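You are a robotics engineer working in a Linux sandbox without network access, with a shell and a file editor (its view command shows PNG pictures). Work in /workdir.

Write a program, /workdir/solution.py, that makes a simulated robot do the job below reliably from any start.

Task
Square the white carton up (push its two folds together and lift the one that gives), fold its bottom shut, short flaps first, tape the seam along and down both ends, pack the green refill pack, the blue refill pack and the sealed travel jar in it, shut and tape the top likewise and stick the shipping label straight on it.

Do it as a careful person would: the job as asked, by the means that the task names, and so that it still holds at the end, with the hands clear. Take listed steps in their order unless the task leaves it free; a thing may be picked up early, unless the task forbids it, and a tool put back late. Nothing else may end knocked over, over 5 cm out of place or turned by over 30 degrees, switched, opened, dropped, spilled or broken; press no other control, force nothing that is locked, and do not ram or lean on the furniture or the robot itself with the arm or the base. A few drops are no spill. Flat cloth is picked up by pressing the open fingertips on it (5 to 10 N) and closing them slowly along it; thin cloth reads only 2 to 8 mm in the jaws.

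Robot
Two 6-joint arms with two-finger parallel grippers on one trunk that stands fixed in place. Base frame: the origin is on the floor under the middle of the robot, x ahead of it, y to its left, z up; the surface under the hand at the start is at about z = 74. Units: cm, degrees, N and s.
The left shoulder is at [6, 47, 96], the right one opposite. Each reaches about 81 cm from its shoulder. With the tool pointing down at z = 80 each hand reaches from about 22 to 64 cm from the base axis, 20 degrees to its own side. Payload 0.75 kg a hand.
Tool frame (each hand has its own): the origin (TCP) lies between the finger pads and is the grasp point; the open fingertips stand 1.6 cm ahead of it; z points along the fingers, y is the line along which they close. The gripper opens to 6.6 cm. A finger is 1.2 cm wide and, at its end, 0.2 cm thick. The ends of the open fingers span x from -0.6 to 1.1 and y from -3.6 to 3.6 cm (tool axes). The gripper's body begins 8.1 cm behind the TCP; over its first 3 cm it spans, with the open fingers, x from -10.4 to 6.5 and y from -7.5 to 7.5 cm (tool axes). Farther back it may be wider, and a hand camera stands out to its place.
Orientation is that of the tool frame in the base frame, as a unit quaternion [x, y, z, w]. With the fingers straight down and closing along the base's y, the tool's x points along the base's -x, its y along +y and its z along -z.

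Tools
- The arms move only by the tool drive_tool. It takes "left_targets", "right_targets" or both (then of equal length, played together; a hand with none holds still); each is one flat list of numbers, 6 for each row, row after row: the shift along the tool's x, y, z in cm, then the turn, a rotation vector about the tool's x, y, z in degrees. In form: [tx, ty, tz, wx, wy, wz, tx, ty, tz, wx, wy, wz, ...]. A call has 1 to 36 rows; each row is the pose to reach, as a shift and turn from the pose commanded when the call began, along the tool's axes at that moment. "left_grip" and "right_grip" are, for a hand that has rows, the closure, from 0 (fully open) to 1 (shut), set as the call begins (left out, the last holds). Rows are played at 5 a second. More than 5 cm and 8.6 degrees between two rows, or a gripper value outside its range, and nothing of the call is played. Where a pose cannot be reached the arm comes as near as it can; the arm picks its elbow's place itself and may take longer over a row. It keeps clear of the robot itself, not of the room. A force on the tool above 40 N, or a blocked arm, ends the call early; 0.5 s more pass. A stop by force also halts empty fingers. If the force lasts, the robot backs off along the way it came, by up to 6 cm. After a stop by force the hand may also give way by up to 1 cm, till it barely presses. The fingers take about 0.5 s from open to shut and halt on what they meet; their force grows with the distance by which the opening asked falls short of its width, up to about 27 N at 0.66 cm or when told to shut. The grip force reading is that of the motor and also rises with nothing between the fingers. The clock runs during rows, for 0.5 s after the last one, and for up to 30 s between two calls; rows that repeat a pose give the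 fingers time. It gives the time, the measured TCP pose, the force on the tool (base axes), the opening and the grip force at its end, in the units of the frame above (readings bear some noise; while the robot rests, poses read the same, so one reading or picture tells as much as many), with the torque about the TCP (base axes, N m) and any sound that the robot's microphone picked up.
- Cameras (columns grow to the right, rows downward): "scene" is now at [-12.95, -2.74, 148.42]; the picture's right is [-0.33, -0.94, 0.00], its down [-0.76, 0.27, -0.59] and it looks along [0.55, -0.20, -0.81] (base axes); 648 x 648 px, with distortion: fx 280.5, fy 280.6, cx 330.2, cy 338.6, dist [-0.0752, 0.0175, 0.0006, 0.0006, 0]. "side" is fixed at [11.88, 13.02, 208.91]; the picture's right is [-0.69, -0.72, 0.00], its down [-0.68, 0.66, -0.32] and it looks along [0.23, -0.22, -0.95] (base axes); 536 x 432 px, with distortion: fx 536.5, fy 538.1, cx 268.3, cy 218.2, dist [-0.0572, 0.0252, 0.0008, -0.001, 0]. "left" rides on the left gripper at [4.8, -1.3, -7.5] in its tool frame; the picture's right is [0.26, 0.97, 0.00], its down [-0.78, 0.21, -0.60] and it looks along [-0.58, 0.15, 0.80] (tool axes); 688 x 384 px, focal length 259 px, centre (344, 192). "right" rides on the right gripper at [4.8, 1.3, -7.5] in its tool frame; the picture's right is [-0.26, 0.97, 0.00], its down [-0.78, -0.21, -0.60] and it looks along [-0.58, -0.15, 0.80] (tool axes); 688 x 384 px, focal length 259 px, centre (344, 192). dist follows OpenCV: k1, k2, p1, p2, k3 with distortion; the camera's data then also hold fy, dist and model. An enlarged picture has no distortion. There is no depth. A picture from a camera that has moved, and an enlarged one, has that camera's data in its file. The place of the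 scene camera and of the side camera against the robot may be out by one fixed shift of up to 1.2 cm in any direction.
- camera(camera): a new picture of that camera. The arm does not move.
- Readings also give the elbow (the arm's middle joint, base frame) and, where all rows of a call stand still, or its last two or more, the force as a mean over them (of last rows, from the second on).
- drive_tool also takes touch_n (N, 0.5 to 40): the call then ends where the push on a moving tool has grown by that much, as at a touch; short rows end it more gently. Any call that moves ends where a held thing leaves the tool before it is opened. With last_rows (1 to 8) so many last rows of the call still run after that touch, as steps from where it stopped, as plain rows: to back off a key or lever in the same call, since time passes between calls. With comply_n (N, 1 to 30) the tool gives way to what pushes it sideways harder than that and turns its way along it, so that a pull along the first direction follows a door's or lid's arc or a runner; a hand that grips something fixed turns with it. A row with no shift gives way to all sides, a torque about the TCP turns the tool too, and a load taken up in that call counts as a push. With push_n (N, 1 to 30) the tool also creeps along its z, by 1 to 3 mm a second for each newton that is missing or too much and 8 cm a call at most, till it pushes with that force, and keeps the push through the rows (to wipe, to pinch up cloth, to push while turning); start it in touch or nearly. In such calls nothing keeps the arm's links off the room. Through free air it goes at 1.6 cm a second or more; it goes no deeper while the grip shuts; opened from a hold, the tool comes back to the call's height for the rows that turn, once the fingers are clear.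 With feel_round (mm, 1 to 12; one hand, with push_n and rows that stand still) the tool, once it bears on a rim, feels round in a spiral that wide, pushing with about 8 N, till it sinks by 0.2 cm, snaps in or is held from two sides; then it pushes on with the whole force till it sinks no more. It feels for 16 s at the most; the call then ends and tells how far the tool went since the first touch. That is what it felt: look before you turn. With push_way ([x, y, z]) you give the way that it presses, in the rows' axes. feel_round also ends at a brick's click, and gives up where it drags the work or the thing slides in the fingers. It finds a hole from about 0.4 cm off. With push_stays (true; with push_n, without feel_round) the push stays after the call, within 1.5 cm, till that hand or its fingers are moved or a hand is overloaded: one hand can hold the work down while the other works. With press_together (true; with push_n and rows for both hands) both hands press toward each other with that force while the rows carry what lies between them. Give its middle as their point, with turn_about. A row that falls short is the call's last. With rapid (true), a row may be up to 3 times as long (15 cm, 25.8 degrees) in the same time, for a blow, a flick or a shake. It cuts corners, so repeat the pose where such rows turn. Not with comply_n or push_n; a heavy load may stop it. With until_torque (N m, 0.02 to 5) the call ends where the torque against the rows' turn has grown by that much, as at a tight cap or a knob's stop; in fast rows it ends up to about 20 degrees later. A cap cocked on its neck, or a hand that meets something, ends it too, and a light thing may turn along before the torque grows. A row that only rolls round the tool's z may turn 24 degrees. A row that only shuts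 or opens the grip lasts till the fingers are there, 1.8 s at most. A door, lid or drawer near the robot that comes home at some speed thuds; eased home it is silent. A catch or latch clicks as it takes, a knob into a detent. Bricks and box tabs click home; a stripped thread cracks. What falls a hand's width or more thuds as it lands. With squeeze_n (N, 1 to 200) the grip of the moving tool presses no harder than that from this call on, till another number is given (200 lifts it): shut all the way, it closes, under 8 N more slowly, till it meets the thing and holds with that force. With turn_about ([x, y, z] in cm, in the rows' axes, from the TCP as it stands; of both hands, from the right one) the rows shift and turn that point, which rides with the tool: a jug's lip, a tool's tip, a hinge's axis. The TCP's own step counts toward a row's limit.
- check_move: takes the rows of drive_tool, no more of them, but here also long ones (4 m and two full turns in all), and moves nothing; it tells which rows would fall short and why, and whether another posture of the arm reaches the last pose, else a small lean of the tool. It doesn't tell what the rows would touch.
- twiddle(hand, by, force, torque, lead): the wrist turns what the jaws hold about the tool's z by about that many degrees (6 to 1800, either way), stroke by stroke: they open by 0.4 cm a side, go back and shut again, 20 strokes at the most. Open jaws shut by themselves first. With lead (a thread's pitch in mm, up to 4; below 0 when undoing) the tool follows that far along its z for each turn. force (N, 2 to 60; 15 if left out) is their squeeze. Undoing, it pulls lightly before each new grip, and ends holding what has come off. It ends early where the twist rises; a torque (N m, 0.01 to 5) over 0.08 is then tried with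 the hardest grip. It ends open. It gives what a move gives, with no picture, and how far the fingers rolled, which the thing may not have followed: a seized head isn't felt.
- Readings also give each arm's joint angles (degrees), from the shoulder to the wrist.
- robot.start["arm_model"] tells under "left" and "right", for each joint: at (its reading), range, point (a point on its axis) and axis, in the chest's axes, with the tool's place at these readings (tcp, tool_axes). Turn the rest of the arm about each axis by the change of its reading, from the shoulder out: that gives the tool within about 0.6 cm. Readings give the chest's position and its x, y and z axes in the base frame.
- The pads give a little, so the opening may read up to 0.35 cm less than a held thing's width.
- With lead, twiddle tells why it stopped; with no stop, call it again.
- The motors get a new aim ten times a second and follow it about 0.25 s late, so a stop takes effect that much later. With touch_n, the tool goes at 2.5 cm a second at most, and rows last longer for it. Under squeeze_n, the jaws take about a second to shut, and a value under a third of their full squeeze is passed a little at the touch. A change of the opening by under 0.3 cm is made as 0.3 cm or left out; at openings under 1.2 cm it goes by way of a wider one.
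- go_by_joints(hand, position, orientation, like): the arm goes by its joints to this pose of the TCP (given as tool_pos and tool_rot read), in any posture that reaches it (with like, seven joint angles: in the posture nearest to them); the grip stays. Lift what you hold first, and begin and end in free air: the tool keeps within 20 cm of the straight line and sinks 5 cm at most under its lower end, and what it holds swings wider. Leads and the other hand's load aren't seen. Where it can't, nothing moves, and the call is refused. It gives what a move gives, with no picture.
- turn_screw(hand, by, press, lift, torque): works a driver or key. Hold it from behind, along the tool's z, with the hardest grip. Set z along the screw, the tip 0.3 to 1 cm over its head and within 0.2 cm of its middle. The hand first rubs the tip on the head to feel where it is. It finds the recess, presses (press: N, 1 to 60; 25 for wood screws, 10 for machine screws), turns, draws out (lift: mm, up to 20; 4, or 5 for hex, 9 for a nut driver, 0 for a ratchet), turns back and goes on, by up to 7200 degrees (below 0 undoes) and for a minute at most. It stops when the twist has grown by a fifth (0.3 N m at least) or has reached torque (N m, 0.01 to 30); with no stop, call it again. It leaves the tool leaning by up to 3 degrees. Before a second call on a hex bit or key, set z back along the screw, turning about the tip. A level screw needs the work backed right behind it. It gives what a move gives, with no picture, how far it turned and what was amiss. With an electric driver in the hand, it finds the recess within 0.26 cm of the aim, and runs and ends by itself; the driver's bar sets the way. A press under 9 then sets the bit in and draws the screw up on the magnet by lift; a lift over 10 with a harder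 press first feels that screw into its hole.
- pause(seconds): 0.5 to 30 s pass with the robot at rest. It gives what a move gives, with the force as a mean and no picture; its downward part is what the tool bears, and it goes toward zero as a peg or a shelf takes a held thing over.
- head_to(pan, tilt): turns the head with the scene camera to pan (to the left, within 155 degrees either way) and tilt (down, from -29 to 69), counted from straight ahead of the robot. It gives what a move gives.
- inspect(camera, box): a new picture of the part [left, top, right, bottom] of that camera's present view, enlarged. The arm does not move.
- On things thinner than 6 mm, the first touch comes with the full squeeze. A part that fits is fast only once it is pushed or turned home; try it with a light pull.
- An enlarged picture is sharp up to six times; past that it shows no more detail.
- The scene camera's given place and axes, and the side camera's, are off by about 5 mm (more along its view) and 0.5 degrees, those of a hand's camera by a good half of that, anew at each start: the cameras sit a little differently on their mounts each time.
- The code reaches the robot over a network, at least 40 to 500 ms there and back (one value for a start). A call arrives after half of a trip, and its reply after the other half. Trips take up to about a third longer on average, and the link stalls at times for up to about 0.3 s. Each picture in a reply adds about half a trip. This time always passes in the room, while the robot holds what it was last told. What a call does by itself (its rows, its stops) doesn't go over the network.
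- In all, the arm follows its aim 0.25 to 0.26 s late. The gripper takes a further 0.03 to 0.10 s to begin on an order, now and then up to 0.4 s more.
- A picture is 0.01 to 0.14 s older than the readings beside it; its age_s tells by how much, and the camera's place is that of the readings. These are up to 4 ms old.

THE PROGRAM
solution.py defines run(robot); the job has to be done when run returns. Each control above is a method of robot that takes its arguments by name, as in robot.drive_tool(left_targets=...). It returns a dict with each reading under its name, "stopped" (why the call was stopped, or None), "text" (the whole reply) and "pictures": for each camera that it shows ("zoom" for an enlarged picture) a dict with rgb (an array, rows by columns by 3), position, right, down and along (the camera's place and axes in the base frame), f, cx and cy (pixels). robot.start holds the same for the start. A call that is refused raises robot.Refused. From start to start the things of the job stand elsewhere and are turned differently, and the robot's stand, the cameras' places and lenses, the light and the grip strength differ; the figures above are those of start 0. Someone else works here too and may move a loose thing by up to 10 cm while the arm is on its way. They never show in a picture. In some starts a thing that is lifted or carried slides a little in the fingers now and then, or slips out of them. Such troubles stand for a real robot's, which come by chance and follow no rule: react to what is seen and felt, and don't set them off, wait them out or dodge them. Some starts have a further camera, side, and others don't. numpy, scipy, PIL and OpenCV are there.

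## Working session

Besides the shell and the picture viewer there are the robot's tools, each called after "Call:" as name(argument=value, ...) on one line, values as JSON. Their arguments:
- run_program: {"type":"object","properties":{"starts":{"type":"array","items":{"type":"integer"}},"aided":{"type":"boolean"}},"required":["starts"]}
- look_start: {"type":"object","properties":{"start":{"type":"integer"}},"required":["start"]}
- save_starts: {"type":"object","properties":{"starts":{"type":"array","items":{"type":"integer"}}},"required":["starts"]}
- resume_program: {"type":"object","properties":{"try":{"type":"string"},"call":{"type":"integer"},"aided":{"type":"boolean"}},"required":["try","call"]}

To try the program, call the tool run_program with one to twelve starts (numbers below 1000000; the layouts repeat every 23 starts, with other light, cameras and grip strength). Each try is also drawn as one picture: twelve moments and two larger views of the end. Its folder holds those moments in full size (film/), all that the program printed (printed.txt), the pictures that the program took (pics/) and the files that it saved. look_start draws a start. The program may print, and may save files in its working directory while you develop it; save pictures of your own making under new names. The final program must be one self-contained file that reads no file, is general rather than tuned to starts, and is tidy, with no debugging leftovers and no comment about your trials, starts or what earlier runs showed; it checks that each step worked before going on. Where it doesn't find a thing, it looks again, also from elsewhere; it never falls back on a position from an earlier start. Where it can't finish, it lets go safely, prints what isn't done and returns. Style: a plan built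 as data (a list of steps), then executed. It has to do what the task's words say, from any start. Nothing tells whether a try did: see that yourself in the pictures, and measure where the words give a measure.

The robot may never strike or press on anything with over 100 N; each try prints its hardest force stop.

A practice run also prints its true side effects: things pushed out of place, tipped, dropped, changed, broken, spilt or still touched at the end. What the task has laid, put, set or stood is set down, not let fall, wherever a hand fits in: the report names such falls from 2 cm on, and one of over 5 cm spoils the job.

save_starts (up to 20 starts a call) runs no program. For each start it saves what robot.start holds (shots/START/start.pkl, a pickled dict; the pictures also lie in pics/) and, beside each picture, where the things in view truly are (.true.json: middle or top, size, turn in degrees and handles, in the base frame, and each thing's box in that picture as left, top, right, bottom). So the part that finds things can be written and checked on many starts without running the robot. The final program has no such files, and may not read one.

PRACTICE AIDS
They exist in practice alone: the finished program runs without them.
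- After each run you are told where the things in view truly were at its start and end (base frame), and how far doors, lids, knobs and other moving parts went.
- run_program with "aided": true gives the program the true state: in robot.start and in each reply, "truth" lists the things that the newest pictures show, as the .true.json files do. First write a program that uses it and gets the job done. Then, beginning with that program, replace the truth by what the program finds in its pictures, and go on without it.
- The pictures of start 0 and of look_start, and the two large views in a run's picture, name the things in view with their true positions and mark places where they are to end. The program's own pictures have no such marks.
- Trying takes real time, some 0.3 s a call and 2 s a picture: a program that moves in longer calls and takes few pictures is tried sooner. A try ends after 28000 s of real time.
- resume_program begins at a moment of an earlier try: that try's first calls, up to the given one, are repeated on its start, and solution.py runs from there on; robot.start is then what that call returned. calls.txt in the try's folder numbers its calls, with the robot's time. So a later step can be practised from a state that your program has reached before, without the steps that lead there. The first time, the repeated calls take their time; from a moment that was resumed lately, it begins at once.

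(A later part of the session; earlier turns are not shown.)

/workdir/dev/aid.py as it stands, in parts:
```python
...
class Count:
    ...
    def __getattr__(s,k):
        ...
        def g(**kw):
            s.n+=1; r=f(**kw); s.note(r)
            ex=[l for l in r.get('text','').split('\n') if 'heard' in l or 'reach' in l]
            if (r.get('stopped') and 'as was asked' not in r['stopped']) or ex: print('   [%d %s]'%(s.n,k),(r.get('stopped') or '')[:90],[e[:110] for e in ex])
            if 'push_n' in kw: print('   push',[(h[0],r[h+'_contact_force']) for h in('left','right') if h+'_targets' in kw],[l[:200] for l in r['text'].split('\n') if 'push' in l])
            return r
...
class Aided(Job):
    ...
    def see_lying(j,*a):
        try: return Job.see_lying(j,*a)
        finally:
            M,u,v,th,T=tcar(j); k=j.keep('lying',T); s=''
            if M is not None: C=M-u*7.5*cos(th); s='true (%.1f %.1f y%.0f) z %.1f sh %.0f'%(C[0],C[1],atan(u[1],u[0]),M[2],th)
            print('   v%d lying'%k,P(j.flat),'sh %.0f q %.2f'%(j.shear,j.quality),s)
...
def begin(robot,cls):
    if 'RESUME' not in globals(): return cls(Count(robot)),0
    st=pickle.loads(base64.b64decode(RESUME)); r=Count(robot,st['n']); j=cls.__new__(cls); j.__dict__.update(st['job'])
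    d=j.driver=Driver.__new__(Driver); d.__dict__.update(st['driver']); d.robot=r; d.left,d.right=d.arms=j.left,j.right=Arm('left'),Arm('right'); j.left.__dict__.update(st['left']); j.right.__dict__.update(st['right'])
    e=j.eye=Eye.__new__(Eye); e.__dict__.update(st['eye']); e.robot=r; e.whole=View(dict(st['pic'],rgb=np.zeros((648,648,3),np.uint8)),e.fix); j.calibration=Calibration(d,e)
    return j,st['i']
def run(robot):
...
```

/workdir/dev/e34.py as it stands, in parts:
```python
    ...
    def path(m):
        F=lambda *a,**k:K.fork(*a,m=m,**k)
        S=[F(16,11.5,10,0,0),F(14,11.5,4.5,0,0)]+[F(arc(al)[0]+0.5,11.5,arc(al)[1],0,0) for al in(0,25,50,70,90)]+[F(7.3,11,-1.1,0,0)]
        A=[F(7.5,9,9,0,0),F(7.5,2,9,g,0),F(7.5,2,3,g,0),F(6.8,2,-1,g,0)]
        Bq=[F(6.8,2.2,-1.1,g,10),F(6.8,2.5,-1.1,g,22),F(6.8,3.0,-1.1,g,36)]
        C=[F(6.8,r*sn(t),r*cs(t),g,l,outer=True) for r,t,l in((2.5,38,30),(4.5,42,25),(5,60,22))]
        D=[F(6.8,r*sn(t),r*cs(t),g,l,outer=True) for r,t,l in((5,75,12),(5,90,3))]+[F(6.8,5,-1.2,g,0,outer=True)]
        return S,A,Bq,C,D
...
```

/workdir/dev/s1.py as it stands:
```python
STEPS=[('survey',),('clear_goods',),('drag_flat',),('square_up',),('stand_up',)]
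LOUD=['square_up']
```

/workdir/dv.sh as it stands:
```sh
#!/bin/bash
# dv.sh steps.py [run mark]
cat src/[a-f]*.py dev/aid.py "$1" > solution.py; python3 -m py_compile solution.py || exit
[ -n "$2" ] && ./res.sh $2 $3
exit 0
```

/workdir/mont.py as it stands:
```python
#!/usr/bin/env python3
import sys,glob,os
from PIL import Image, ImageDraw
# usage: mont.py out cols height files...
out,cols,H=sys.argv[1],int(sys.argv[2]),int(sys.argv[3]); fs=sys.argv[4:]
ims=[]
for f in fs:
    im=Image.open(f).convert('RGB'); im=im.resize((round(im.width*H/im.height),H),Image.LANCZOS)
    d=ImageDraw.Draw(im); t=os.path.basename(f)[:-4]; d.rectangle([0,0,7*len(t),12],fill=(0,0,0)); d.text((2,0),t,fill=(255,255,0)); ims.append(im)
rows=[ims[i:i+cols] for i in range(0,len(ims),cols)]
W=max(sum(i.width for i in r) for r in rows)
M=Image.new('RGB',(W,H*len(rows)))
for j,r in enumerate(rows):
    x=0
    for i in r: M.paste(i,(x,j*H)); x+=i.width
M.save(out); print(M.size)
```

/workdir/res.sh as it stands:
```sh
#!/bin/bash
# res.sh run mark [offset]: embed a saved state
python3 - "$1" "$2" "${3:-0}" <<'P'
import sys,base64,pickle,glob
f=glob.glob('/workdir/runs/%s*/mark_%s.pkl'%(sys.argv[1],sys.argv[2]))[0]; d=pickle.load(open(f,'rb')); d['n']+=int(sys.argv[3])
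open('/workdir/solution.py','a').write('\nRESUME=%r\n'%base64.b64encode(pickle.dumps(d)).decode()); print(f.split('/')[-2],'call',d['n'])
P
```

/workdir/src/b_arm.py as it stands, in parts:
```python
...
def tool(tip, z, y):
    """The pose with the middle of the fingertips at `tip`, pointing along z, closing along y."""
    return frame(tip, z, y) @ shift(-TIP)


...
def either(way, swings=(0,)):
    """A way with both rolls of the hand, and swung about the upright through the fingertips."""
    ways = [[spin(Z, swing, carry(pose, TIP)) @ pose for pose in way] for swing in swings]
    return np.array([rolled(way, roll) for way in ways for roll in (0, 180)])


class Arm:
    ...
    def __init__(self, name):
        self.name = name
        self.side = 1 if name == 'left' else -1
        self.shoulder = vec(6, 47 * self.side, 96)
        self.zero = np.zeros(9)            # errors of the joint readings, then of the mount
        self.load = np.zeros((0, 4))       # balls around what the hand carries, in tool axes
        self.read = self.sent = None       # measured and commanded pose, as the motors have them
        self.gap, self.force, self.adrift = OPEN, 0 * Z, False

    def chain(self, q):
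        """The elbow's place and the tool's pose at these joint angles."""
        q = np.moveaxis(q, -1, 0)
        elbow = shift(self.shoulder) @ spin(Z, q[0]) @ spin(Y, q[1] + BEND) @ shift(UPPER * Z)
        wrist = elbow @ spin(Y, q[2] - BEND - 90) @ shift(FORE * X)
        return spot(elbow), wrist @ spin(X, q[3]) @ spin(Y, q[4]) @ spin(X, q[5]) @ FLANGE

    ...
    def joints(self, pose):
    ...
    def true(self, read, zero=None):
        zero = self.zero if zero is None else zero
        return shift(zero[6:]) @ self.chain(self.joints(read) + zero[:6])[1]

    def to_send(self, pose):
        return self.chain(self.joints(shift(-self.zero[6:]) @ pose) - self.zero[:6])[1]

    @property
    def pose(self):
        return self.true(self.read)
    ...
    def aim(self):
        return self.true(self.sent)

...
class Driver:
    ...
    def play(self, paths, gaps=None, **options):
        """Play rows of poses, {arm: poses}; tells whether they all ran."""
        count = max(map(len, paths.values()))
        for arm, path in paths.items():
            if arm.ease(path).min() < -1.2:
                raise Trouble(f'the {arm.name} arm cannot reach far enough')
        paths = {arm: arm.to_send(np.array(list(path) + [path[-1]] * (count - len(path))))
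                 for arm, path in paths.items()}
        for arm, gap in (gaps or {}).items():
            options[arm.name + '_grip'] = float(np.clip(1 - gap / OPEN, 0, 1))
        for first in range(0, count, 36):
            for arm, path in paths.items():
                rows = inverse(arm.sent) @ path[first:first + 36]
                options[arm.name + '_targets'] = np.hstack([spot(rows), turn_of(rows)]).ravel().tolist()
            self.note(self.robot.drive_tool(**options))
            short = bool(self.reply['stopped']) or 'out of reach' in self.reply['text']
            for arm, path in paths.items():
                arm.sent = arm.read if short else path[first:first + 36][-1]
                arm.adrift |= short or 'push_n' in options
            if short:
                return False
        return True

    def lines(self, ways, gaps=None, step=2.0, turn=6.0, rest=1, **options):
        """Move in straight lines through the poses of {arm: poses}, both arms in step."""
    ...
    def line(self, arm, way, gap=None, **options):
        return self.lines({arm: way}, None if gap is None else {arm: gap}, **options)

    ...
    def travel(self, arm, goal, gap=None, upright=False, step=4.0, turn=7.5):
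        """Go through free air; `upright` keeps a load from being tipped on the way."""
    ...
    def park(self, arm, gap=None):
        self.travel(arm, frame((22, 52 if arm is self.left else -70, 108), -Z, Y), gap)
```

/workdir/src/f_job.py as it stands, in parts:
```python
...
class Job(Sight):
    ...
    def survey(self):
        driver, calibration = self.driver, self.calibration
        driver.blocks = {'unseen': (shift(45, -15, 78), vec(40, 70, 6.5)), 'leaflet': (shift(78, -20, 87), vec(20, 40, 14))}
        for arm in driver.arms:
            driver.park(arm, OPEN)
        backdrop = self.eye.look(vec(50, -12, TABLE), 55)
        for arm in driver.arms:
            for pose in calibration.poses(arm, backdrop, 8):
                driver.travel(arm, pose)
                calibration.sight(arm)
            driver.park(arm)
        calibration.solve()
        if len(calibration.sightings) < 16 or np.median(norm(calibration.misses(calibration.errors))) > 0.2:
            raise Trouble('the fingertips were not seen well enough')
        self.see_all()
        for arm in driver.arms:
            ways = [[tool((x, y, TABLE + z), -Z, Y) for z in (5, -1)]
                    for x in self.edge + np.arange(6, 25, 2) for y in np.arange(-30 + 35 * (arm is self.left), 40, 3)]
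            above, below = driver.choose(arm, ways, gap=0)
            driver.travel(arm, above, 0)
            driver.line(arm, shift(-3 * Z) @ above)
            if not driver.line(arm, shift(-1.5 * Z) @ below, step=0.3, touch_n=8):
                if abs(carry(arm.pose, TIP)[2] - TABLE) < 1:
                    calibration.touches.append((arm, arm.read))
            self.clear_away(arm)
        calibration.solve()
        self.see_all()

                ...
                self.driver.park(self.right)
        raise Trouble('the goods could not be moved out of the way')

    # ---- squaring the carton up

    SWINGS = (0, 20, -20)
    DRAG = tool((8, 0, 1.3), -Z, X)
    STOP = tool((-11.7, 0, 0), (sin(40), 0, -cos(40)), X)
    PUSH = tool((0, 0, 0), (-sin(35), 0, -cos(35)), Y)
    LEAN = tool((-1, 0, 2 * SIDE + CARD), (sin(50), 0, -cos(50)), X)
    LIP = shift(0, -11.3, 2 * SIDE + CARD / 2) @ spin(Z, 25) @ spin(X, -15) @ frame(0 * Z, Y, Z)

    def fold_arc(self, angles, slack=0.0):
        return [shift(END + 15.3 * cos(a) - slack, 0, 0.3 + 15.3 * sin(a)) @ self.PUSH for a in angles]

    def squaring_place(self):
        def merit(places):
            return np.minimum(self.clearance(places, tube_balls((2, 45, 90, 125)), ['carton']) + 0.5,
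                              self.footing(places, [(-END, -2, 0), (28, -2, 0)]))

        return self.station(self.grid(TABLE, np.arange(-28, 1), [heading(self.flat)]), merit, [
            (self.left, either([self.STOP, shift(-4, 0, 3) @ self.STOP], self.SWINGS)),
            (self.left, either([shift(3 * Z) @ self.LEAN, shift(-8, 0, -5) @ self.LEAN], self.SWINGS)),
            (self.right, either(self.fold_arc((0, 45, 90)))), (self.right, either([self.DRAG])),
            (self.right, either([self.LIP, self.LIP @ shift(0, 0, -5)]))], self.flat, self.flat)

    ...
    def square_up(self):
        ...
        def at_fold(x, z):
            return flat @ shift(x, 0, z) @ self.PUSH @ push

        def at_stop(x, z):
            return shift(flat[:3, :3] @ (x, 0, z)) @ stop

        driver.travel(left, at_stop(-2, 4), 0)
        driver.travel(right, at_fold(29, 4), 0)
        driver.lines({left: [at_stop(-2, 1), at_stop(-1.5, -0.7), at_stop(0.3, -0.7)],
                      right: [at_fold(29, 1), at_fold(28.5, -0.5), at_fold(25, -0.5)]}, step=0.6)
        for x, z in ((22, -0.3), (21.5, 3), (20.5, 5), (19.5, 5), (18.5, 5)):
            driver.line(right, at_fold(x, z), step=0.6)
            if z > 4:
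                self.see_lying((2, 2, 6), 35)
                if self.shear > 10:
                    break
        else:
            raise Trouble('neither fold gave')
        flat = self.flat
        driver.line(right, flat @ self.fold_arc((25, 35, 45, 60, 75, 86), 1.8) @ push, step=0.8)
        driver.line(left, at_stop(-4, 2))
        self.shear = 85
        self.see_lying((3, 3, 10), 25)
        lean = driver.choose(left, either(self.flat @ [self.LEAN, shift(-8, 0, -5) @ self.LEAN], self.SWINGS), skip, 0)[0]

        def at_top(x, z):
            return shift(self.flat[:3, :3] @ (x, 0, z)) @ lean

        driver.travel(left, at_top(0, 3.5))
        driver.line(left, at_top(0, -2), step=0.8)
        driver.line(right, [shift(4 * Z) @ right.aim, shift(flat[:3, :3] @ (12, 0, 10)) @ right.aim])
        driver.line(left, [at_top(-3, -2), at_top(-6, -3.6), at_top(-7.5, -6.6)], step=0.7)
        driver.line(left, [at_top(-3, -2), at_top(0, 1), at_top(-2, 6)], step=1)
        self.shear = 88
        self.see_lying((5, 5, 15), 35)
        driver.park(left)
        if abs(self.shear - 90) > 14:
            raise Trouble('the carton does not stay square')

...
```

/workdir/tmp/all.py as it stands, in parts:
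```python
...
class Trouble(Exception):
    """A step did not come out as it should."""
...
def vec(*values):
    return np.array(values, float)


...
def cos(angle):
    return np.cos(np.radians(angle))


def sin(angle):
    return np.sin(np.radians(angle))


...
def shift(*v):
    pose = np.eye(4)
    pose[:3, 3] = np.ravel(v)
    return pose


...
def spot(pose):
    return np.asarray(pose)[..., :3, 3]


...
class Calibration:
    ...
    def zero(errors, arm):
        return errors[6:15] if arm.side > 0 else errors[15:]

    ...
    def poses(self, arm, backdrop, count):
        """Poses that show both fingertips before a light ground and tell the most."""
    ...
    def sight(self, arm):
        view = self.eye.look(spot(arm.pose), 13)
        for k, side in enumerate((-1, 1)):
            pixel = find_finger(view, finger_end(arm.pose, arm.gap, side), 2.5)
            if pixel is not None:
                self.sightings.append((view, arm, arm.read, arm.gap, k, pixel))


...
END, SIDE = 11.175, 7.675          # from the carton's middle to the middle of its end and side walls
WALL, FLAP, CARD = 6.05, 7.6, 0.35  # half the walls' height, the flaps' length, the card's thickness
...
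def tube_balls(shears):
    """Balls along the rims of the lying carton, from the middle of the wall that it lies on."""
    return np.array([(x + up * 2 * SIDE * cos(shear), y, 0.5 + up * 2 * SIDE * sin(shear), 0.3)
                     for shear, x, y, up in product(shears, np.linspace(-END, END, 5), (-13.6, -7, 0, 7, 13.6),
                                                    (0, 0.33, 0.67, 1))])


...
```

Call:
resume_program(try="runs/084_start12", call=109, aided=true)

```text
start 12: the program ran to its end; ended at 289 s after 37 calls; force stops 2, the hardest at 40 N; side effects: none; picture: runs/088_start12/film.png
truly, at the start (base frame, cm): white carton middle [40.0, -12.5, 74.2], turned -90.0 degrees; refill pack middle [26.2, 9.2, 76.0], turned 78.0 degrees; white carton inside top [34.5, -12.5, 81.8], turned -90.0 degrees; refill pack middle [37.0, 10.0, 76.0], turned -93.0 degrees; sealed travel jar middle [27.2, 27.3, 79.1], turned 106.0 degrees; shipping label middle [50.0, 14.0, 81.5], turned -90.0 degrees; white carton left bottom flap middle [30.5, -9.0, 74.8], turned to 0.0 degrees (shut 90.0, open 0.0); white carton left wall middle [40.0, -9.0, 74.8], turned to 2.0 degrees (shut 90.0, open 0.0); white carton front bottom flap middle [30.1, -12.5, 74.2], turned to 0.0 degrees (shut 90.0, open 0.0); white carton left top flap middle [49.5, -9.0, 74.8], turned to 0.0 degrees (shut 90.0, open 0.0); white carton front top flap middle [49.9, -12.5, 74.2], turned to 0.0 degrees (shut 90.0, open 0.0); white carton back bottom flap middle [30.1, -27.5, 75.1], turned to 0.0 degrees (shut 90.0, open 0.0); white carton back wall middle [40.0, -27.5, 75.1], turned to 178.0 degrees (shut 90.0, open 0.0); white carton back top flap middle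 [49.9, -27.5, 75.1], turned to 0.0 degrees (shut 90.0, open 0.0); label feeder middle [52.6, 14.0, 77.7], turned -90.0 degrees
truly, at the end (base frame, cm): white carton middle [37.9, -6.4, 74.2], turned -90.0 degrees; refill pack middle [60.8, 37.8, 76.0], turned 0.0 degrees; white carton inside top [32.5, -6.3, 81.8], turned -90.0 degrees; refill pack middle [43.3, 37.7, 76.0], turned -179.0 degrees; sealed travel jar middle [27.2, 27.3, 79.1], turned 106.0 degrees; shipping label middle [50.0, 14.0, 81.5], turned -90.0 degrees; white carton back wall middle [37.8, -21.3, 75.1], turned to 178.0 degrees (shut 90.0, open 0.0); white carton left wall middle [37.9, -2.8, 74.8], turned to 2.0 degrees (shut 90.0, open 0.0); white carton right top flap middle [47.3, -24.9, 74.4], turned to -0.0 degrees (shut 90.0, open 0.0); white carton back bottom flap middle [27.9, -21.3, 75.1], turned to 0.0 degrees (shut 90.0, open 0.0); white carton left bottom flap middle [28.4, -2.8, 74.8], turned to 0.0 degrees (shut 90.0, open 0.0); white carton back top flap middle [47.7, -21.4, 75.1], turned to 0.0 degrees (shut 90.0, open 0.0); white carton left top flap middle [47.4, -2.9, 74.8], turned to 0.0 degrees (shut 90.0, open 0.0); white carton front bottom flap middle [28.0, -6.3, 74.2], turned to 0.1 degrees (shut 90.0, open 0.0); white carton front top flap middle [47.8, -6.4, 74.2], turned to 0.1 degrees (shut 90.0, open 0.0); label feeder middle [52.6, 14.0, 77.7], turned -90.0 degrees
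truly, parts that move: white carton left bottom flap turns from 90 (shut) to 0 (open) degrees: 0 at the start, 0 to 0 on the way, 0 at the end; white carton left wall turns from 90 (shut) to 0 (open) degrees: 2 at the start, 2 to 2 on the way, 2 at the end; white carton front bottom flap turns from 90 (shut) to 0 (open) degrees: 0 at the start, 0 to 0.1 on the way, 0.1 at the end; white carton left top flap turns from 90 (shut) to 0 (open) degrees: 0 at the start, 0 to 0 on the way, 0 at the end; white carton front top flap turns from 90 (shut) to 0 (open) degrees: 0 at the start, 0 to 0.1 on the way, 0.1 at the end; white carton back bottom flap turns from 90 (shut) to 0 (open) degrees: 0 at the start, 0 to 0 on the way, 0 at the end; white carton back wall turns from 90 (shut) to 0 (open) degrees: 178 at the start, 178 to 178 on the way, 178 at the end; white carton back top flap turns from 90 (shut) to 0 (open) degrees: 0 at the start, 0 to 0 on the way, 0 at the end
   v7 lying (39.6 -12.5 74.0 y-90) sh 2 q 0.70 
   v8 lying (39.7 -12.6 74.0 y-90) sh 2 q 0.67 true (40.0 -12.5 y-90) z 74.7 sh 2
   push [('r', [-5.2, -10.5, 10.4])] []
   push [('r', [-3.9, -8.8, 9.6])] []
   v9 lying (37.5 -7.9 74.0 y-90) sh 2 q 0.68 true (37.9 -7.8 y-90) z 74.7 sh 2
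#3 drag_flat done: call 124 t=253 cpu 4 margin 1.4
   v10 lying (37.5 -7.9 74.0 y-90) sh 2 q 0.68 true (37.9 -7.8 y-90) z 74.7 sh 2
     [128] l tip [-13.9  -0.5   3.6] err [-0.2 -0.5 -0.4] F [-5.  -5.5  5.2] w 0.0 
     [129] r tip [28.9 -0.5  3.1] err [-0.1 -0.4 -0.9] F [ 0.4  7.1 -7.1] w 0.0 
   [131 drive_tool] stopped in row 11 (left hand): the force on the tool passed its limit at 40 N (the reading []
     [131] l tip [-13.1   0.    0.4] err [0. 0. 0.] F [1.9 2.2 0.1] w 0.0 r tip [28.9 -0.5  0.2] err [0. 0. 0.] F [-0.5 -2.3  3.1] w 0.0 STOP
   [132 drive_tool] stopped in row 8 (right hand): the force on the tool passed its limit at 40 N (the reading []
     [132] r tip [27.7  0.1  0.2] err [0. 0. 0.] F [-1.1 -3.1  0.3] w 0.0 STOP
     [133] r tip [21.8 -0.6  2.4] err [ 0.3 -0.5 -0.6] F [-0.4 -0.2 -7.1] w 0.0 
     [134] r tip [20.9 -0.4  4.3] err [ 0.4 -0.4 -0.7] F [ 0.5 -0.4 -7.1] w 0.0 
   v11 lying (37.5 -6.4 74.0 y-90) sh 3 q 0.70 true (37.9 -6.4 y-91) z 74.7 sh 2
     [138] r tip [21.3 -0.2  4.5] err [ 0.3 -0.4 -0.5] F [ 0.3 -2.5 -4. ] w 0.0 
   v12 lying (37.5 -6.4 74.0 y-90) sh 2 q 0.72 true (37.9 -6.4 y-91) z 74.7 sh 2
     [142] r tip [20.4 -0.3  4.6] err [ 0.4 -0.5 -0.3] F [ 1.  -3.1 -1.8] w 0.0 
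   v13 lying (37.5 -6.4 74.0 y-90) sh 2 q 0.71 true (37.9 -6.4 y-91) z 74.7 sh 2
TROUBLE square_up neither fold gave
   at l tip [37.5  5.3 74.3] err [-0.   0.1 -0. ] F [ 0.1  0.2 -0.3] w 0.0 ease 5.4
   at r tip [ 37.1 -26.8  78.6] err [-0.5 -0.4 -0.3] F [-3.1 -1.  -1.8] w 0.0 ease 8.1
```

```bash
cd /workdir; python3 - <<'E'
s=open('src/b_arm.py').read()
s=s.replace('''        self.load = np.zeros''','''        self.sag = np.zeros(6)             # by how much the joints stay off their command
        self.load = np.zeros''')
s=s.replace("- self.zero[:6])[1]\n\n    @property\n    def pose","- self.zero[:6] - self.sag)[1]\n\n    @property\n    def pose")
s=s.replace("        return self.true(self.sent)","        return self.true(self.sent, self.zero + np.r_[self.sag, 0, 0, 0])")
s=s.replace('''                arm.sent = arm.read if short else path[first:first + 36][-1]''','''                arm.sent = arm.chain(arm.joints(arm.read) - arm.sag)[1] if short else path[first:first + 36][-1]''')
open('src/b_arm.py','w').write(s)
s=open('src/f_job.py').read()
s=s.replace('''            for pose in calibration.poses(arm, backdrop, 8):
                driver.travel(arm, pose)
                calibration.sight(arm)
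''','''            lags = []
            for pose in calibration.poses(arm, backdrop, 8):
                driver.travel(arm, pose)
                calibration.sight(arm)
                lags.append(arm.joints(arm.read) - arm.joints(arm.sent))
            arm.sag[1:3] = np.mean(lags, 0)[1:3]
''')
s=s.replace("PUSH = tool((0, 0, 0), (-sin(35), 0, -cos(35)), Y)","PUSH = tool((0, 0, 0), (-sin(22), 0, -cos(22)), Y)")
a=s.index("        driver.lines({left: [at_stop(-2, 1)"); b=s.index("        flat = self.flat\n        driver.line(right, flat @ self.fold_arc")
s=s[:a]+'''        driver.lines({left: [at_stop(-1, 1.3)], right: [at_fold(28.5, 1.5)]}, step=1)
        driver.line(left, shift(spot(left.aim) - spot(left.pose)) @ at_stop(0, 0.1), step=0.5)
        lag = shift(spot(right.aim) - spot(right.pose))
        driver.line(right, lag @ [at_fold(28, 0.5), at_fold(25, 0.5)], step=0.5)
        for x, z in ((24, 0.8), (23, 2), (22.5, 3), (22, 4.5), (21, 5), (20, 5), (19, 5)):
            driver.line(right, lag @ at_fold(x, z), step=0.6)
            if z > 1:
                self.see_lying((2, 2, 6), 35)
                if self.shear > 10:
                    break
        else:
            raise Trouble('neither fold gave')
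'''+s[b:]
open('src/f_job.py','w').write(s)
s=open('dev/aid.py').read()
s=s.replace("    return j,st['i']","    if 'sag' not in st['left']: j.left.sag=j.right.sag=vec(0,.55,.35,0,0,0)\n    return j,st['i']")
s=s.replace("            if 'push_n' in kw: print","            if 0: print")
s=s.replace("(r.get('stopped') or '')[:90]","(r.get('stopped') or '').replace('the force on the tool passed its limit','F').replace('stopped in ','')[:70]")
open('dev/aid.py','w').write(s)
E
./dv.sh dev/s1.py 088 3
```

```text
088_start12 call 124
```

Call:
resume_program(try="runs/088_start12", call=124, aided=true)

```text
start 12: the program ran to its end; ended at 321 s after 36 calls; force stops 0; side effects: none; picture: runs/089_start12/film.png
truly, at the start (base frame, cm): white carton middle [40.0, -12.5, 74.2], turned -90.0 degrees; refill pack middle [26.2, 9.2, 76.0], turned 78.0 degrees; white carton inside top [34.5, -12.5, 81.8], turned -90.0 degrees; refill pack middle [37.0, 10.0, 76.0], turned -93.0 degrees; sealed travel jar middle [27.2, 27.3, 79.1], turned 106.0 degrees; shipping label middle [50.0, 14.0, 81.5], turned -90.0 degrees; white carton left bottom flap middle [30.5, -9.0, 74.8], turned to 0.0 degrees (shut 90.0, open 0.0); white carton left wall middle [40.0, -9.0, 74.8], turned to 2.0 degrees (shut 90.0, open 0.0); white carton front bottom flap middle [30.1, -12.5, 74.2], turned to 0.0 degrees (shut 90.0, open 0.0); white carton left top flap middle [49.5, -9.0, 74.8], turned to 0.0 degrees (shut 90.0, open 0.0); white carton front top flap middle [49.9, -12.5, 74.2], turned to 0.0 degrees (shut 90.0, open 0.0); white carton back bottom flap middle [30.1, -27.5, 75.1], turned to 0.0 degrees (shut 90.0, open 0.0); white carton back wall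 middle [40.0, -27.5, 75.1], turned to 178.0 degrees (shut 90.0, open 0.0); white carton back top flap middle [49.9, -27.5, 75.1], turned to 0.0 degrees (shut 90.0, open 0.0); label feeder middle [52.6, 14.0, 77.7], turned -90.0 degrees
truly, at the end (base frame, cm): white carton middle [35.4, -0.8, 74.2], turned -102.0 degrees; refill pack middle [60.8, 37.8, 76.0], turned 0.0 degrees; white carton inside top [30.1, 0.3, 81.8], turned -102.0 degrees; refill pack middle [43.3, 37.7, 76.0], turned -179.0 degrees; sealed travel jar middle [27.2, 27.3, 79.1], turned 106.0 degrees; shipping label middle [50.0, 14.0, 81.5], turned -90.0 degrees; white carton left wall middle [36.4, 4.1, 78.9], turned to 35.6 degrees (shut 90.0, open 0.0); white carton left top flap middle [45.7, 2.1, 78.8], turned to 1.1 degrees (shut 90.0, open 0.0); white carton back wall middle [33.0, -12.8, 83.3], turned to 144.4 degrees (shut 90.0, open 0.0); white carton back top flap middle [42.6, -14.7, 83.3], turned to 0.0 degrees (shut 90.0, open 0.0); white carton left bottom flap middle [27.1, 6.0, 78.9], turned to 0.0 degrees (shut 90.0, open 0.0); white carton back bottom flap middle [23.3, -10.8, 83.3], turned to 0.0 degrees (shut 90.0, open 0.0); white carton front top flap middle [45.1, -2.8, 74.2], turned to 0.8 degrees (shut 90.0, open 0.0); white carton right top flap middle [41.2, -19.6, 78.6], turned to -0.0 degrees (shut 90.0, open 0.0); white carton front bottom flap middle [25.7, 1.2, 74.2], turned to 0.2 degrees (shut 90.0, open 0.0); white carton right wall middle [31.9, -17.7, 78.6], turned to 35.6 degrees (shut 90.0, open 0.0)
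truly, parts that move: white carton left bottom flap turns from 90 (shut) to 0 (open) degrees: 0 at the start, 0 to 0 on the way, 0 at the end; white carton left wall turns from 90 (shut) to 0 (open) degrees: 2 at the start, 2 to 89 on the way, 35.6 at the end; white carton front bottom flap turns from 90 (shut) to 0 (open) degrees: 0 at the start, 0 to 0.2 on the way, 0.2 at the end; white carton left top flap turns from 90 (shut) to 0 (open) degrees: 0 at the start, 0 to 2.5 on the way, 1.1 at the end; white carton front top flap turns from 90 (shut) to 0 (open) degrees: 0 at the start, 0 to 0.8 on the way, 0.8 at the end; white carton back bottom flap turns from 90 (shut) to 0 (open) degrees: 0 at the start, 0 to 0 on the way, 0 at the end; white carton back wall turns from 90 (shut) to 0 (open) degrees: 178 at the start, 91 to 178 on the way, 144.4 at the end; white carton back top flap turns from 90 (shut) to 0 (open) degrees: 0 at the start, 0 to 0 on the way, 0 at the end
   v10 lying (37.5 -7.9 74.0 y-90) sh 2 q 0.67 true (37.9 -7.8 y-90) z 74.7 sh 2
     [128] l tip [-13.6  -0.2   4.2] err [ 0.1 -0.2  0.2] F [-4.9 -5.   3.9] w 0.0 
     [129] r tip [28.9 -0.1  3.5] err [-0.1 -0.1 -0.5] F [-0.1  9.1 -4.8] w 0.0 
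     [131] l tip [-12.7  -0.1   1.5] err [-0.  -0.1  0.2] F [-5.8 -5.2  5.2] w 0.0 r tip [28.6  0.3  1.8] err [0.1 0.3 0.3] F [1.4 1.3 3.3] w 0.0 
     [132] l tip [-11.7   0.    0.1] err [-0.1 -0.1  0.2] F [-6.  -5.2  7.2] w 0.0 
     [133] r tip [25.7 -0.1  0.2] err [0.8 0.1 0.1] F [ 6.4 -5.2  3.9] w 0.0 
     [134] r tip [25.3 -0.   0.3] err [ 1.4  0.2 -0.2] F [ 8.9 -5.8  2.4] w 0.0 
     [135] r tip [24.9 -0.1  0.9] err [ 2.   0.2 -0.8] F [ 9.8 -2.6 -8.5] w 0.0 
   v11 lying (38.1 -6.3 74.0 y-91) sh 3 q 0.71 true (38.5 -6.2 y-91) z 74.8 sh 2
     [139] r tip [26.2 -0.1  1.9] err [ 2.2  0.3 -0.8] F [12.7 -0.  -8.5] w 0.0 
   v12 lying (38.1 -6.0 74.0 y-91) sh 6 q 0.62 true (38.7 -5.9 y-92) z 75.3 sh 2
     [143] r tip [26.2  0.3  3.3] err [ 2.4  0.4 -0.9] F [12.3 -1.  -7.9] w 0.0 
   v13 lying (38.3 -5.9 74.0 y-91) sh 11 q 0.56 true (38.8 -5.8 y-92) z 76.0 sh 8
     [147] r tip [11.9  0.8 15.4] err [ 1.5  0.7 -0.2] F [12.2 -8.1 -0.5] w 0.0 
     [148] l tip [-13.8  -1.2   0.9] err [-0.1 -0.1 -1.1] F [  5.4   6.9 -11. ] w 0.0 
   v14 lying (37.4 -3.6 74.0 y-90) sh 83 q 0.52 true (37.1 -3.4 y-90) z 82.6 sh 83
     [152] l tip [-1.  -0.4 19.2] err [-0.  -0.4 -0. ] F [-7.4 -7.5  2.1] w 0.0 
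     [153] l tip [-0.8 -0.1 14.3] err [ 0.2 -0.1  0.6] F [0.4 0.9 3.2] w 0.0 
     [154] r tip [24.7  0.7 25.2] err [-0.1  0.2 -0.4] F [-3.7  9.6  1.4] w 0.0 
     [155] l tip [-8.2  0.1  9.5] err [0.3 0.1 0.4] F [1.1 0.8 4.7] w 0.0 
     [156] l tip [-2.9 -0.2 20.5] err [ 0.1 -0.2 -1.2] F [ 5.7  4.1 -4.6] w 0.0 
   v15 lying (37.4 -3.6 74.0 y-90) sh 88 q 0.19 true (35.4 -0.8 y-102) z 78.8 sh 36
TROUBLE square_up the carton is not to be seen
   at l tip [37.2 -0.6 94.5] err [-0.2 -0.1 -1.2] F [ 4.1 -5.7 -4.6] w 0.0 ease 8.4
   at r tip [ 38.  -28.4  99.2] err [ 0.1  0.  -0.4] F [ 6.6  3.  -0.2] w 0.0 ease 13.7
```

```bash
cd /workdir; ls runs/089*/film | head -20 | tr '\n' ' '; python3 mont.py tmp/m.png 3 400 runs/089*/v013*.png runs/089*/v014*.png runs/089*/v015*.png; cat runs/089*/calls.txt | tail -14 | cut -c1-100
```

```text
00_231s.png 01_243s.png 02_257s.png 03_272s.png 04_279s.png 05_283s.png 06_283s.png 07_287s.png 08_297s.png 09_314s.png 10_320s.png 11_321s.png (1200, 400)
147 293.6 s drive_tool
148 295.2 s drive_tool
149 295.5 s inspect
150 296.5 s camera
151 297.0 s camera
152 304.6 s drive_tool
153 307.0 s drive_tool
154 310.0 s drive_tool
155 314.0 s drive_tool
156 318.6 s drive_tool
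157 318.9 s inspect
158 320.0 s camera
159 320.4 s camera
160 321.1 s inspect
```

View /workdir/tmp/m.png

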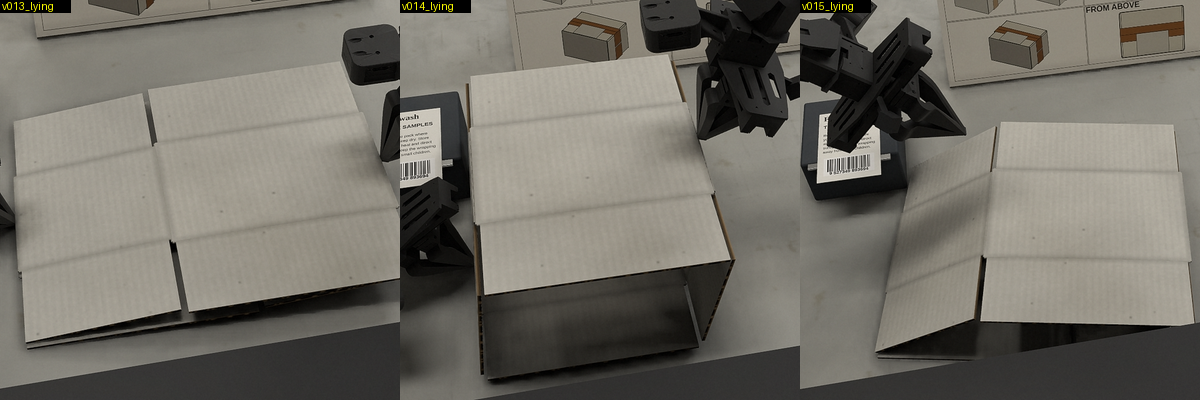

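```bash
cd /workdir; python3 - <<'E'
s=open('src/f_job.py').read()
s=s.replace("PUSH = tool((0, 0, 0), (-sin(22), 0, -cos(22)), Y)","PUSH = tool((0, 0, 0), (-sin(30), 0, -cos(30)), X)")
s=s.replace("    LEAN = tool((-1, 0, 2 * SIDE + CARD), (sin(50), 0, -cos(50)), X)\n","")
s=s.replace("            (self.left, either([shift(3 * Z) @ self.LEAN, shift(-8, 0, -5) @ self.LEAN], self.SWINGS)),\n","")
s=s.replace("self.fold_arc((0, 45, 90))","self.fold_arc((0, 45, 90, 140))")
s=s.replace("tube_balls((2, 45, 90, 125))","tube_balls((2, 45, 90, 135))")
a=s.index("        flat = self.flat\n        driver.line(right, flat @ self.fold_arc"); b=s.index("        if abs(self.shear - 90) > 14:")
s=s[:a]+'''        flat = self.flat

        def astride(angle, depth):
            return at_fold(END + 15.35 * cos(angle) - 2 * cos(angle) / sin(angle) - 1.7, 15.35 * sin(angle) - 0.65 - depth)

        driver.line(right, flat @ self.fold_arc((25, 35, 45, 60, 72), 1.5) @ push, step=0.8)
        self.shear = 72
        self.see_lying((3, 3, 10), 25)
        flat = self.flat
        driver.line(right, [astride(75, -0.6), astride(98, -0.4)], 4, step=0.7)
        self.shear = 95
        self.see_lying((3, 3, 10), 25)
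        driver.line(right, astride(102, 0.4), step=0.5)
        driver.line(left, at_stop(-7, 4))
        driver.park(left)
        self.see_lying((3, 3, 10), 25)
        driver.line(right, [astride(a, 0.3) for a in (112, 122, 132, 141)], step=0.7)
        self.shear = 141
        self.see_lying((5, 5, 10), 25)
        driver.line(right, [astride(a, -0.8) for a in (125, 110, 90)] + [astride(80, -6)], step=1)
        self.shear = 88
        self.see_lying((6, 6, 15), 35)
'''+s[b:]
s=s.replace("for x, z in ((24, 0.8), (23, 2), (22.5, 3), (22, 4.5), (21, 5), (20, 5), (19, 5)):","for x, z in ((23.5, 1.2), (22.3, 4), (21.3, 5), (20.3, 5), (19.3, 5)):").replace("            if z > 1:\n","            if z > 2:\n")
open('src/f_job.py','w').write(s)
E
./dv.sh dev/s1.py 088 3
```

```text
088_start12 call 124
```

Call:
resume_program(try="runs/088_start12", call=124, aided=true)

```text
start 12: the program ran to its end; ended at 361 s after 59 calls; force stops 1, the hardest at 44 N; side effects: none; picture: runs/090_start12/film.png
truly, at the start (base frame, cm): white carton middle [40.0, -12.5, 74.2], turned -90.0 degrees; refill pack middle [26.2, 9.2, 76.0], turned 78.0 degrees; white carton inside top [34.5, -12.5, 81.8], turned -90.0 degrees; refill pack middle [37.0, 10.0, 76.0], turned -93.0 degrees; sealed travel jar middle [27.2, 27.3, 79.1], turned 106.0 degrees; shipping label middle [50.0, 14.0, 81.5], turned -90.0 degrees; white carton left bottom flap middle [30.5, -9.0, 74.8], turned to 0.0 degrees (shut 90.0, open 0.0); white carton left wall middle [40.0, -9.0, 74.8], turned to 2.0 degrees (shut 90.0, open 0.0); white carton front bottom flap middle [30.1, -12.5, 74.2], turned to 0.0 degrees (shut 90.0, open 0.0); white carton left top flap middle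 [49.5, -9.0, 74.8], turned to 0.0 degrees (shut 90.0, open 0.0); white carton front top flap middle [49.9, -12.5, 74.2], turned to 0.0 degrees (shut 90.0, open 0.0); white carton back bottom flap middle [30.1, -27.5, 75.1], turned to 0.0 degrees (shut 90.0, open 0.0); white carton back wall middle [40.0, -27.5, 75.1], turned to 178.0 degrees (shut 90.0, open 0.0); white carton back top flap middle [49.9, -27.5, 75.1], turned to 0.0 degrees (shut 90.0, open 0.0); label feeder middle [52.6, 14.0, 77.7], turned -90.0 degrees
truly, at the end (base frame, cm): white carton middle [24.6, -10.1, 87.6], turned -84.0 degrees; refill pack middle [60.8, 37.8, 76.0], turned 0.0 degrees; white carton inside top [32.3, -9.3, 93.1], turned -84.0 degrees; refill pack middle [43.3, 37.7, 76.0], turned -179.0 degrees; sealed travel jar middle [27.2, 27.3, 79.1], turned 106.0 degrees; shipping label middle [50.0, 14.0, 81.5], turned -90.0 degrees; white carton back bottom flap middle [40.1, -11.0, 97.5], turned to -1.4 degrees (shut 90.0, open 0.0); white carton right bottom flap middle [33.5, -21.7, 97.1], turned to -0.0 degrees (shut 90.0, open 0.0); white carton back wall middle [40.0, -11.0, 87.6], turned to 100.0 degrees (shut 90.0, open 0.0); white carton left bottom flap middle [31.1, 0.6, 97.1], turned to 0.0 degrees (shut 90.0, open 0.0); white carton front bottom flap middle [24.7, -10.1, 97.5], turned to 1.0 degrees (shut 90.0, open 0.0); white carton right wall middle [33.5, -21.7, 87.6], turned to 80.0 degrees (shut 90.0, open 0.0); white carton left wall middle [31.1, 0.6, 87.6], turned to 80.0 degrees (shut 90.0, open 0.0); white carton back top flap middle [40.4, -11.0, 77.8], turned to -6.3 degrees (shut 90.0, open 0.0); white carton right top flap middle [33.5, -21.7,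 78.1], turned to -0.0 degrees (shut 90.0, open 0.0); white carton left top flap middle [31.1, -0.2, 78.2], turned to 12.2 degrees (shut 90.0, open 0.0)
truly, parts that move: white carton left bottom flap turns from 90 (shut) to 0 (open) degrees: 0 at the start, 0 to 0 on the way, 0 at the end; white carton left wall turns from 90 (shut) to 0 (open) degrees: 2 at the start, 2 to 135 on the way, 80 at the end; white carton front bottom flap turns from 90 (shut) to 0 (open) degrees: 0 at the start, 0 to 1.3 on the way, 1 at the end; white carton left top flap turns from 90 (shut) to 0 (open) degrees: 0 at the start, 0 to 28.6 on the way, 12.2 at the end; white carton front top flap turns from 90 (shut) to 0 (open) degrees: 0 at the start, 0 to 0.3 on the way, 0.3 at the end; white carton back bottom flap turns from 90 (shut) to 0 (open) degrees: 0 at the start, -6.5 to 0 on the way, -1.4 at the end; white carton back wall turns from 90 (shut) to 0 (open) degrees: 178 at the start, 45 to 178 on the way, 100 at the end; white carton back top flap turns from 90 (shut) to 0 (open) degrees: 0 at the start, -20.7 to 0 on the way, -6.3 at the end
  4.2] err [ 0.1 -0.2  0.2] F [-5.3 -4.9  4.5] w 0.0 
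     [129] r tip [28.9 -0.1  3.4] err [-0.1 -0.1 -0.6] F [ 0.7  8.9 -5.3] w 0.0 
     [131] l tip [-12.7  -0.2   1.5] err [-0.  -0.2  0.2] F [-4.9 -4.3  4.8] w 0.0 r tip [28.6  0.2  1.8] err [0.1 0.2 0.3] F [ 1.5 -0.2  3.5] w 0.0 
     [132] l tip [-11.8   0.    0.1] err [-0.1 -0.1  0.2] F [-6.2 -4.7  5.7] w 0.0 
     [133] r tip [25.5  0.1  0.4] err [0.6 0.3 0.2] F [ 4.9 -2.7  5.1] w 0.0 
     [134] r tip [24.9 -0.1  0.4] err [ 1.5  0.1 -0.6] F [ 8.7 -2.1 -4. ] w 0.0 
     [135] r tip [24.4  0.2  2.9] err [ 2.2  0.4 -0.9] F [11.4 -2.7 -7.5] w 0.0 
   v11 lying (38.2 -6.3 74.0 y-92) sh 9 q 0.51 true (38.7 -6.2 y-92) z 75.8 sh 2
     [139] r tip [25.5  0.6  3.8] err [ 2.7  0.7 -0.9] F [15.8 -1.2 -7.4] w 0.0 
   v12 lying (38.6 -5.9 74.0 y-92) sh 9 q 0.47 true (39.1 -5.7 y-92) z 76.3 sh 2
     [143] r tip [25.6  0.6  4. ] err [ 3.4  1.  -0.7] F [19.7 -3.2 -3.2] w 0.0 
   v13 lying (38.8 -5.7 74.0 y-92) sh 10 q 0.48 true (39.4 -5.5 y-92) z 76.4 sh 2
     [147] r tip [25.7  1.   4.1] err [ 4.3  1.6 -0.6] F [25.5 -4.3  1.1] w 0.0 
   v14 lying (39.0 -5.6 74.0 y-91) sh 11 q 0.42 true (39.8 -5.3 y-91) z 76.5 sh 2
     [151] r tip [15.1  0.2 14.8] err [ 0.7  0.2 -0.1] F [ 6.8 -7.6  0.1] w 0.0 
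   v15 lying (39.3 -5.8 74.0 y-91) sh 76 q 0.70 true (39.5 -5.9 y-91) z 81.8 sh 76
     [155] r tip [ 9.7  1.2 14.7] err [ 2.   1.2 -0.3] F [14.2 -7.6  1. ] w 3.9 
   v16 lying (42.4 -10.3 74.0 y-88) sh 119 q 0.28 true (40.2 -12.5 y-89) z 84.2 sh 132
     [159] r tip [ 4.3 -2.3 13.7] err [ 2.2  1.1 -0.3] F [15.2 -7.6  1.2] w 3.8 
     [160] l tip [-21.2  -4.1   3.2] err [ 0.1 -0.1 -0.8] F [ 6.7  6.3 -7.7] w 0.0 
     [161] l tip [-63.1 -18.   32.6] err [0.  0.1 0.2] F [-1.2  6.   2.6] w 0.0 
   v17 lying (38.8 -5.8 74.0 y-96) sh 114 q 0.27 true (38.4 -4.8 y-92) z 83.1 sh 113
   [165 drive_tool] row 15 (right hand): F at 44 N (the readings are from after the stop); []
     [165] r tip [ 1.9  2.2 11.2] err [-0. -0. -0.] F [0.9 2.4 3. ] w 3.9 STOP
   v18 lying (38.7 -4.8 74.0 y-98) sh 130 q 0.41 true (38.2 -4.7 y-95) z 81.9 sh 135
     [169] r tip [12.6  1.6 19.8] err [-0.  -0.6 -0.6] F [-0.4  0.8 -5.6] w 4.0 
   v19 lying (39.6 -5.3 74.0 y-115) sh 83 q 0.65 true (39.9 -5.2 y-116) z 81.8 sh 82
#4 square_up done: call 172 t=331 cpu 12 margin 1.4
   v20 top (32.1 -10.6 93.7 y-84) sh 81 [ 4. -0.  1.  0.] q 0.53 true (32.3 -10.6 y-84) z 93.6 tilt 0 sh 80 bbf=-1 fbf=1 lbf=0 rbf=0
#5 stand_up done: call 183 t=358 cpu 2 margin 2.5
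```

```bash
cd /workdir; python3 mont.py tmp/m.png 4 380 runs/090*/v015*.png runs/090*/v016*.png runs/090*/v018*.png runs/090*/v020*.png
```

```text
(1520, 380)
```

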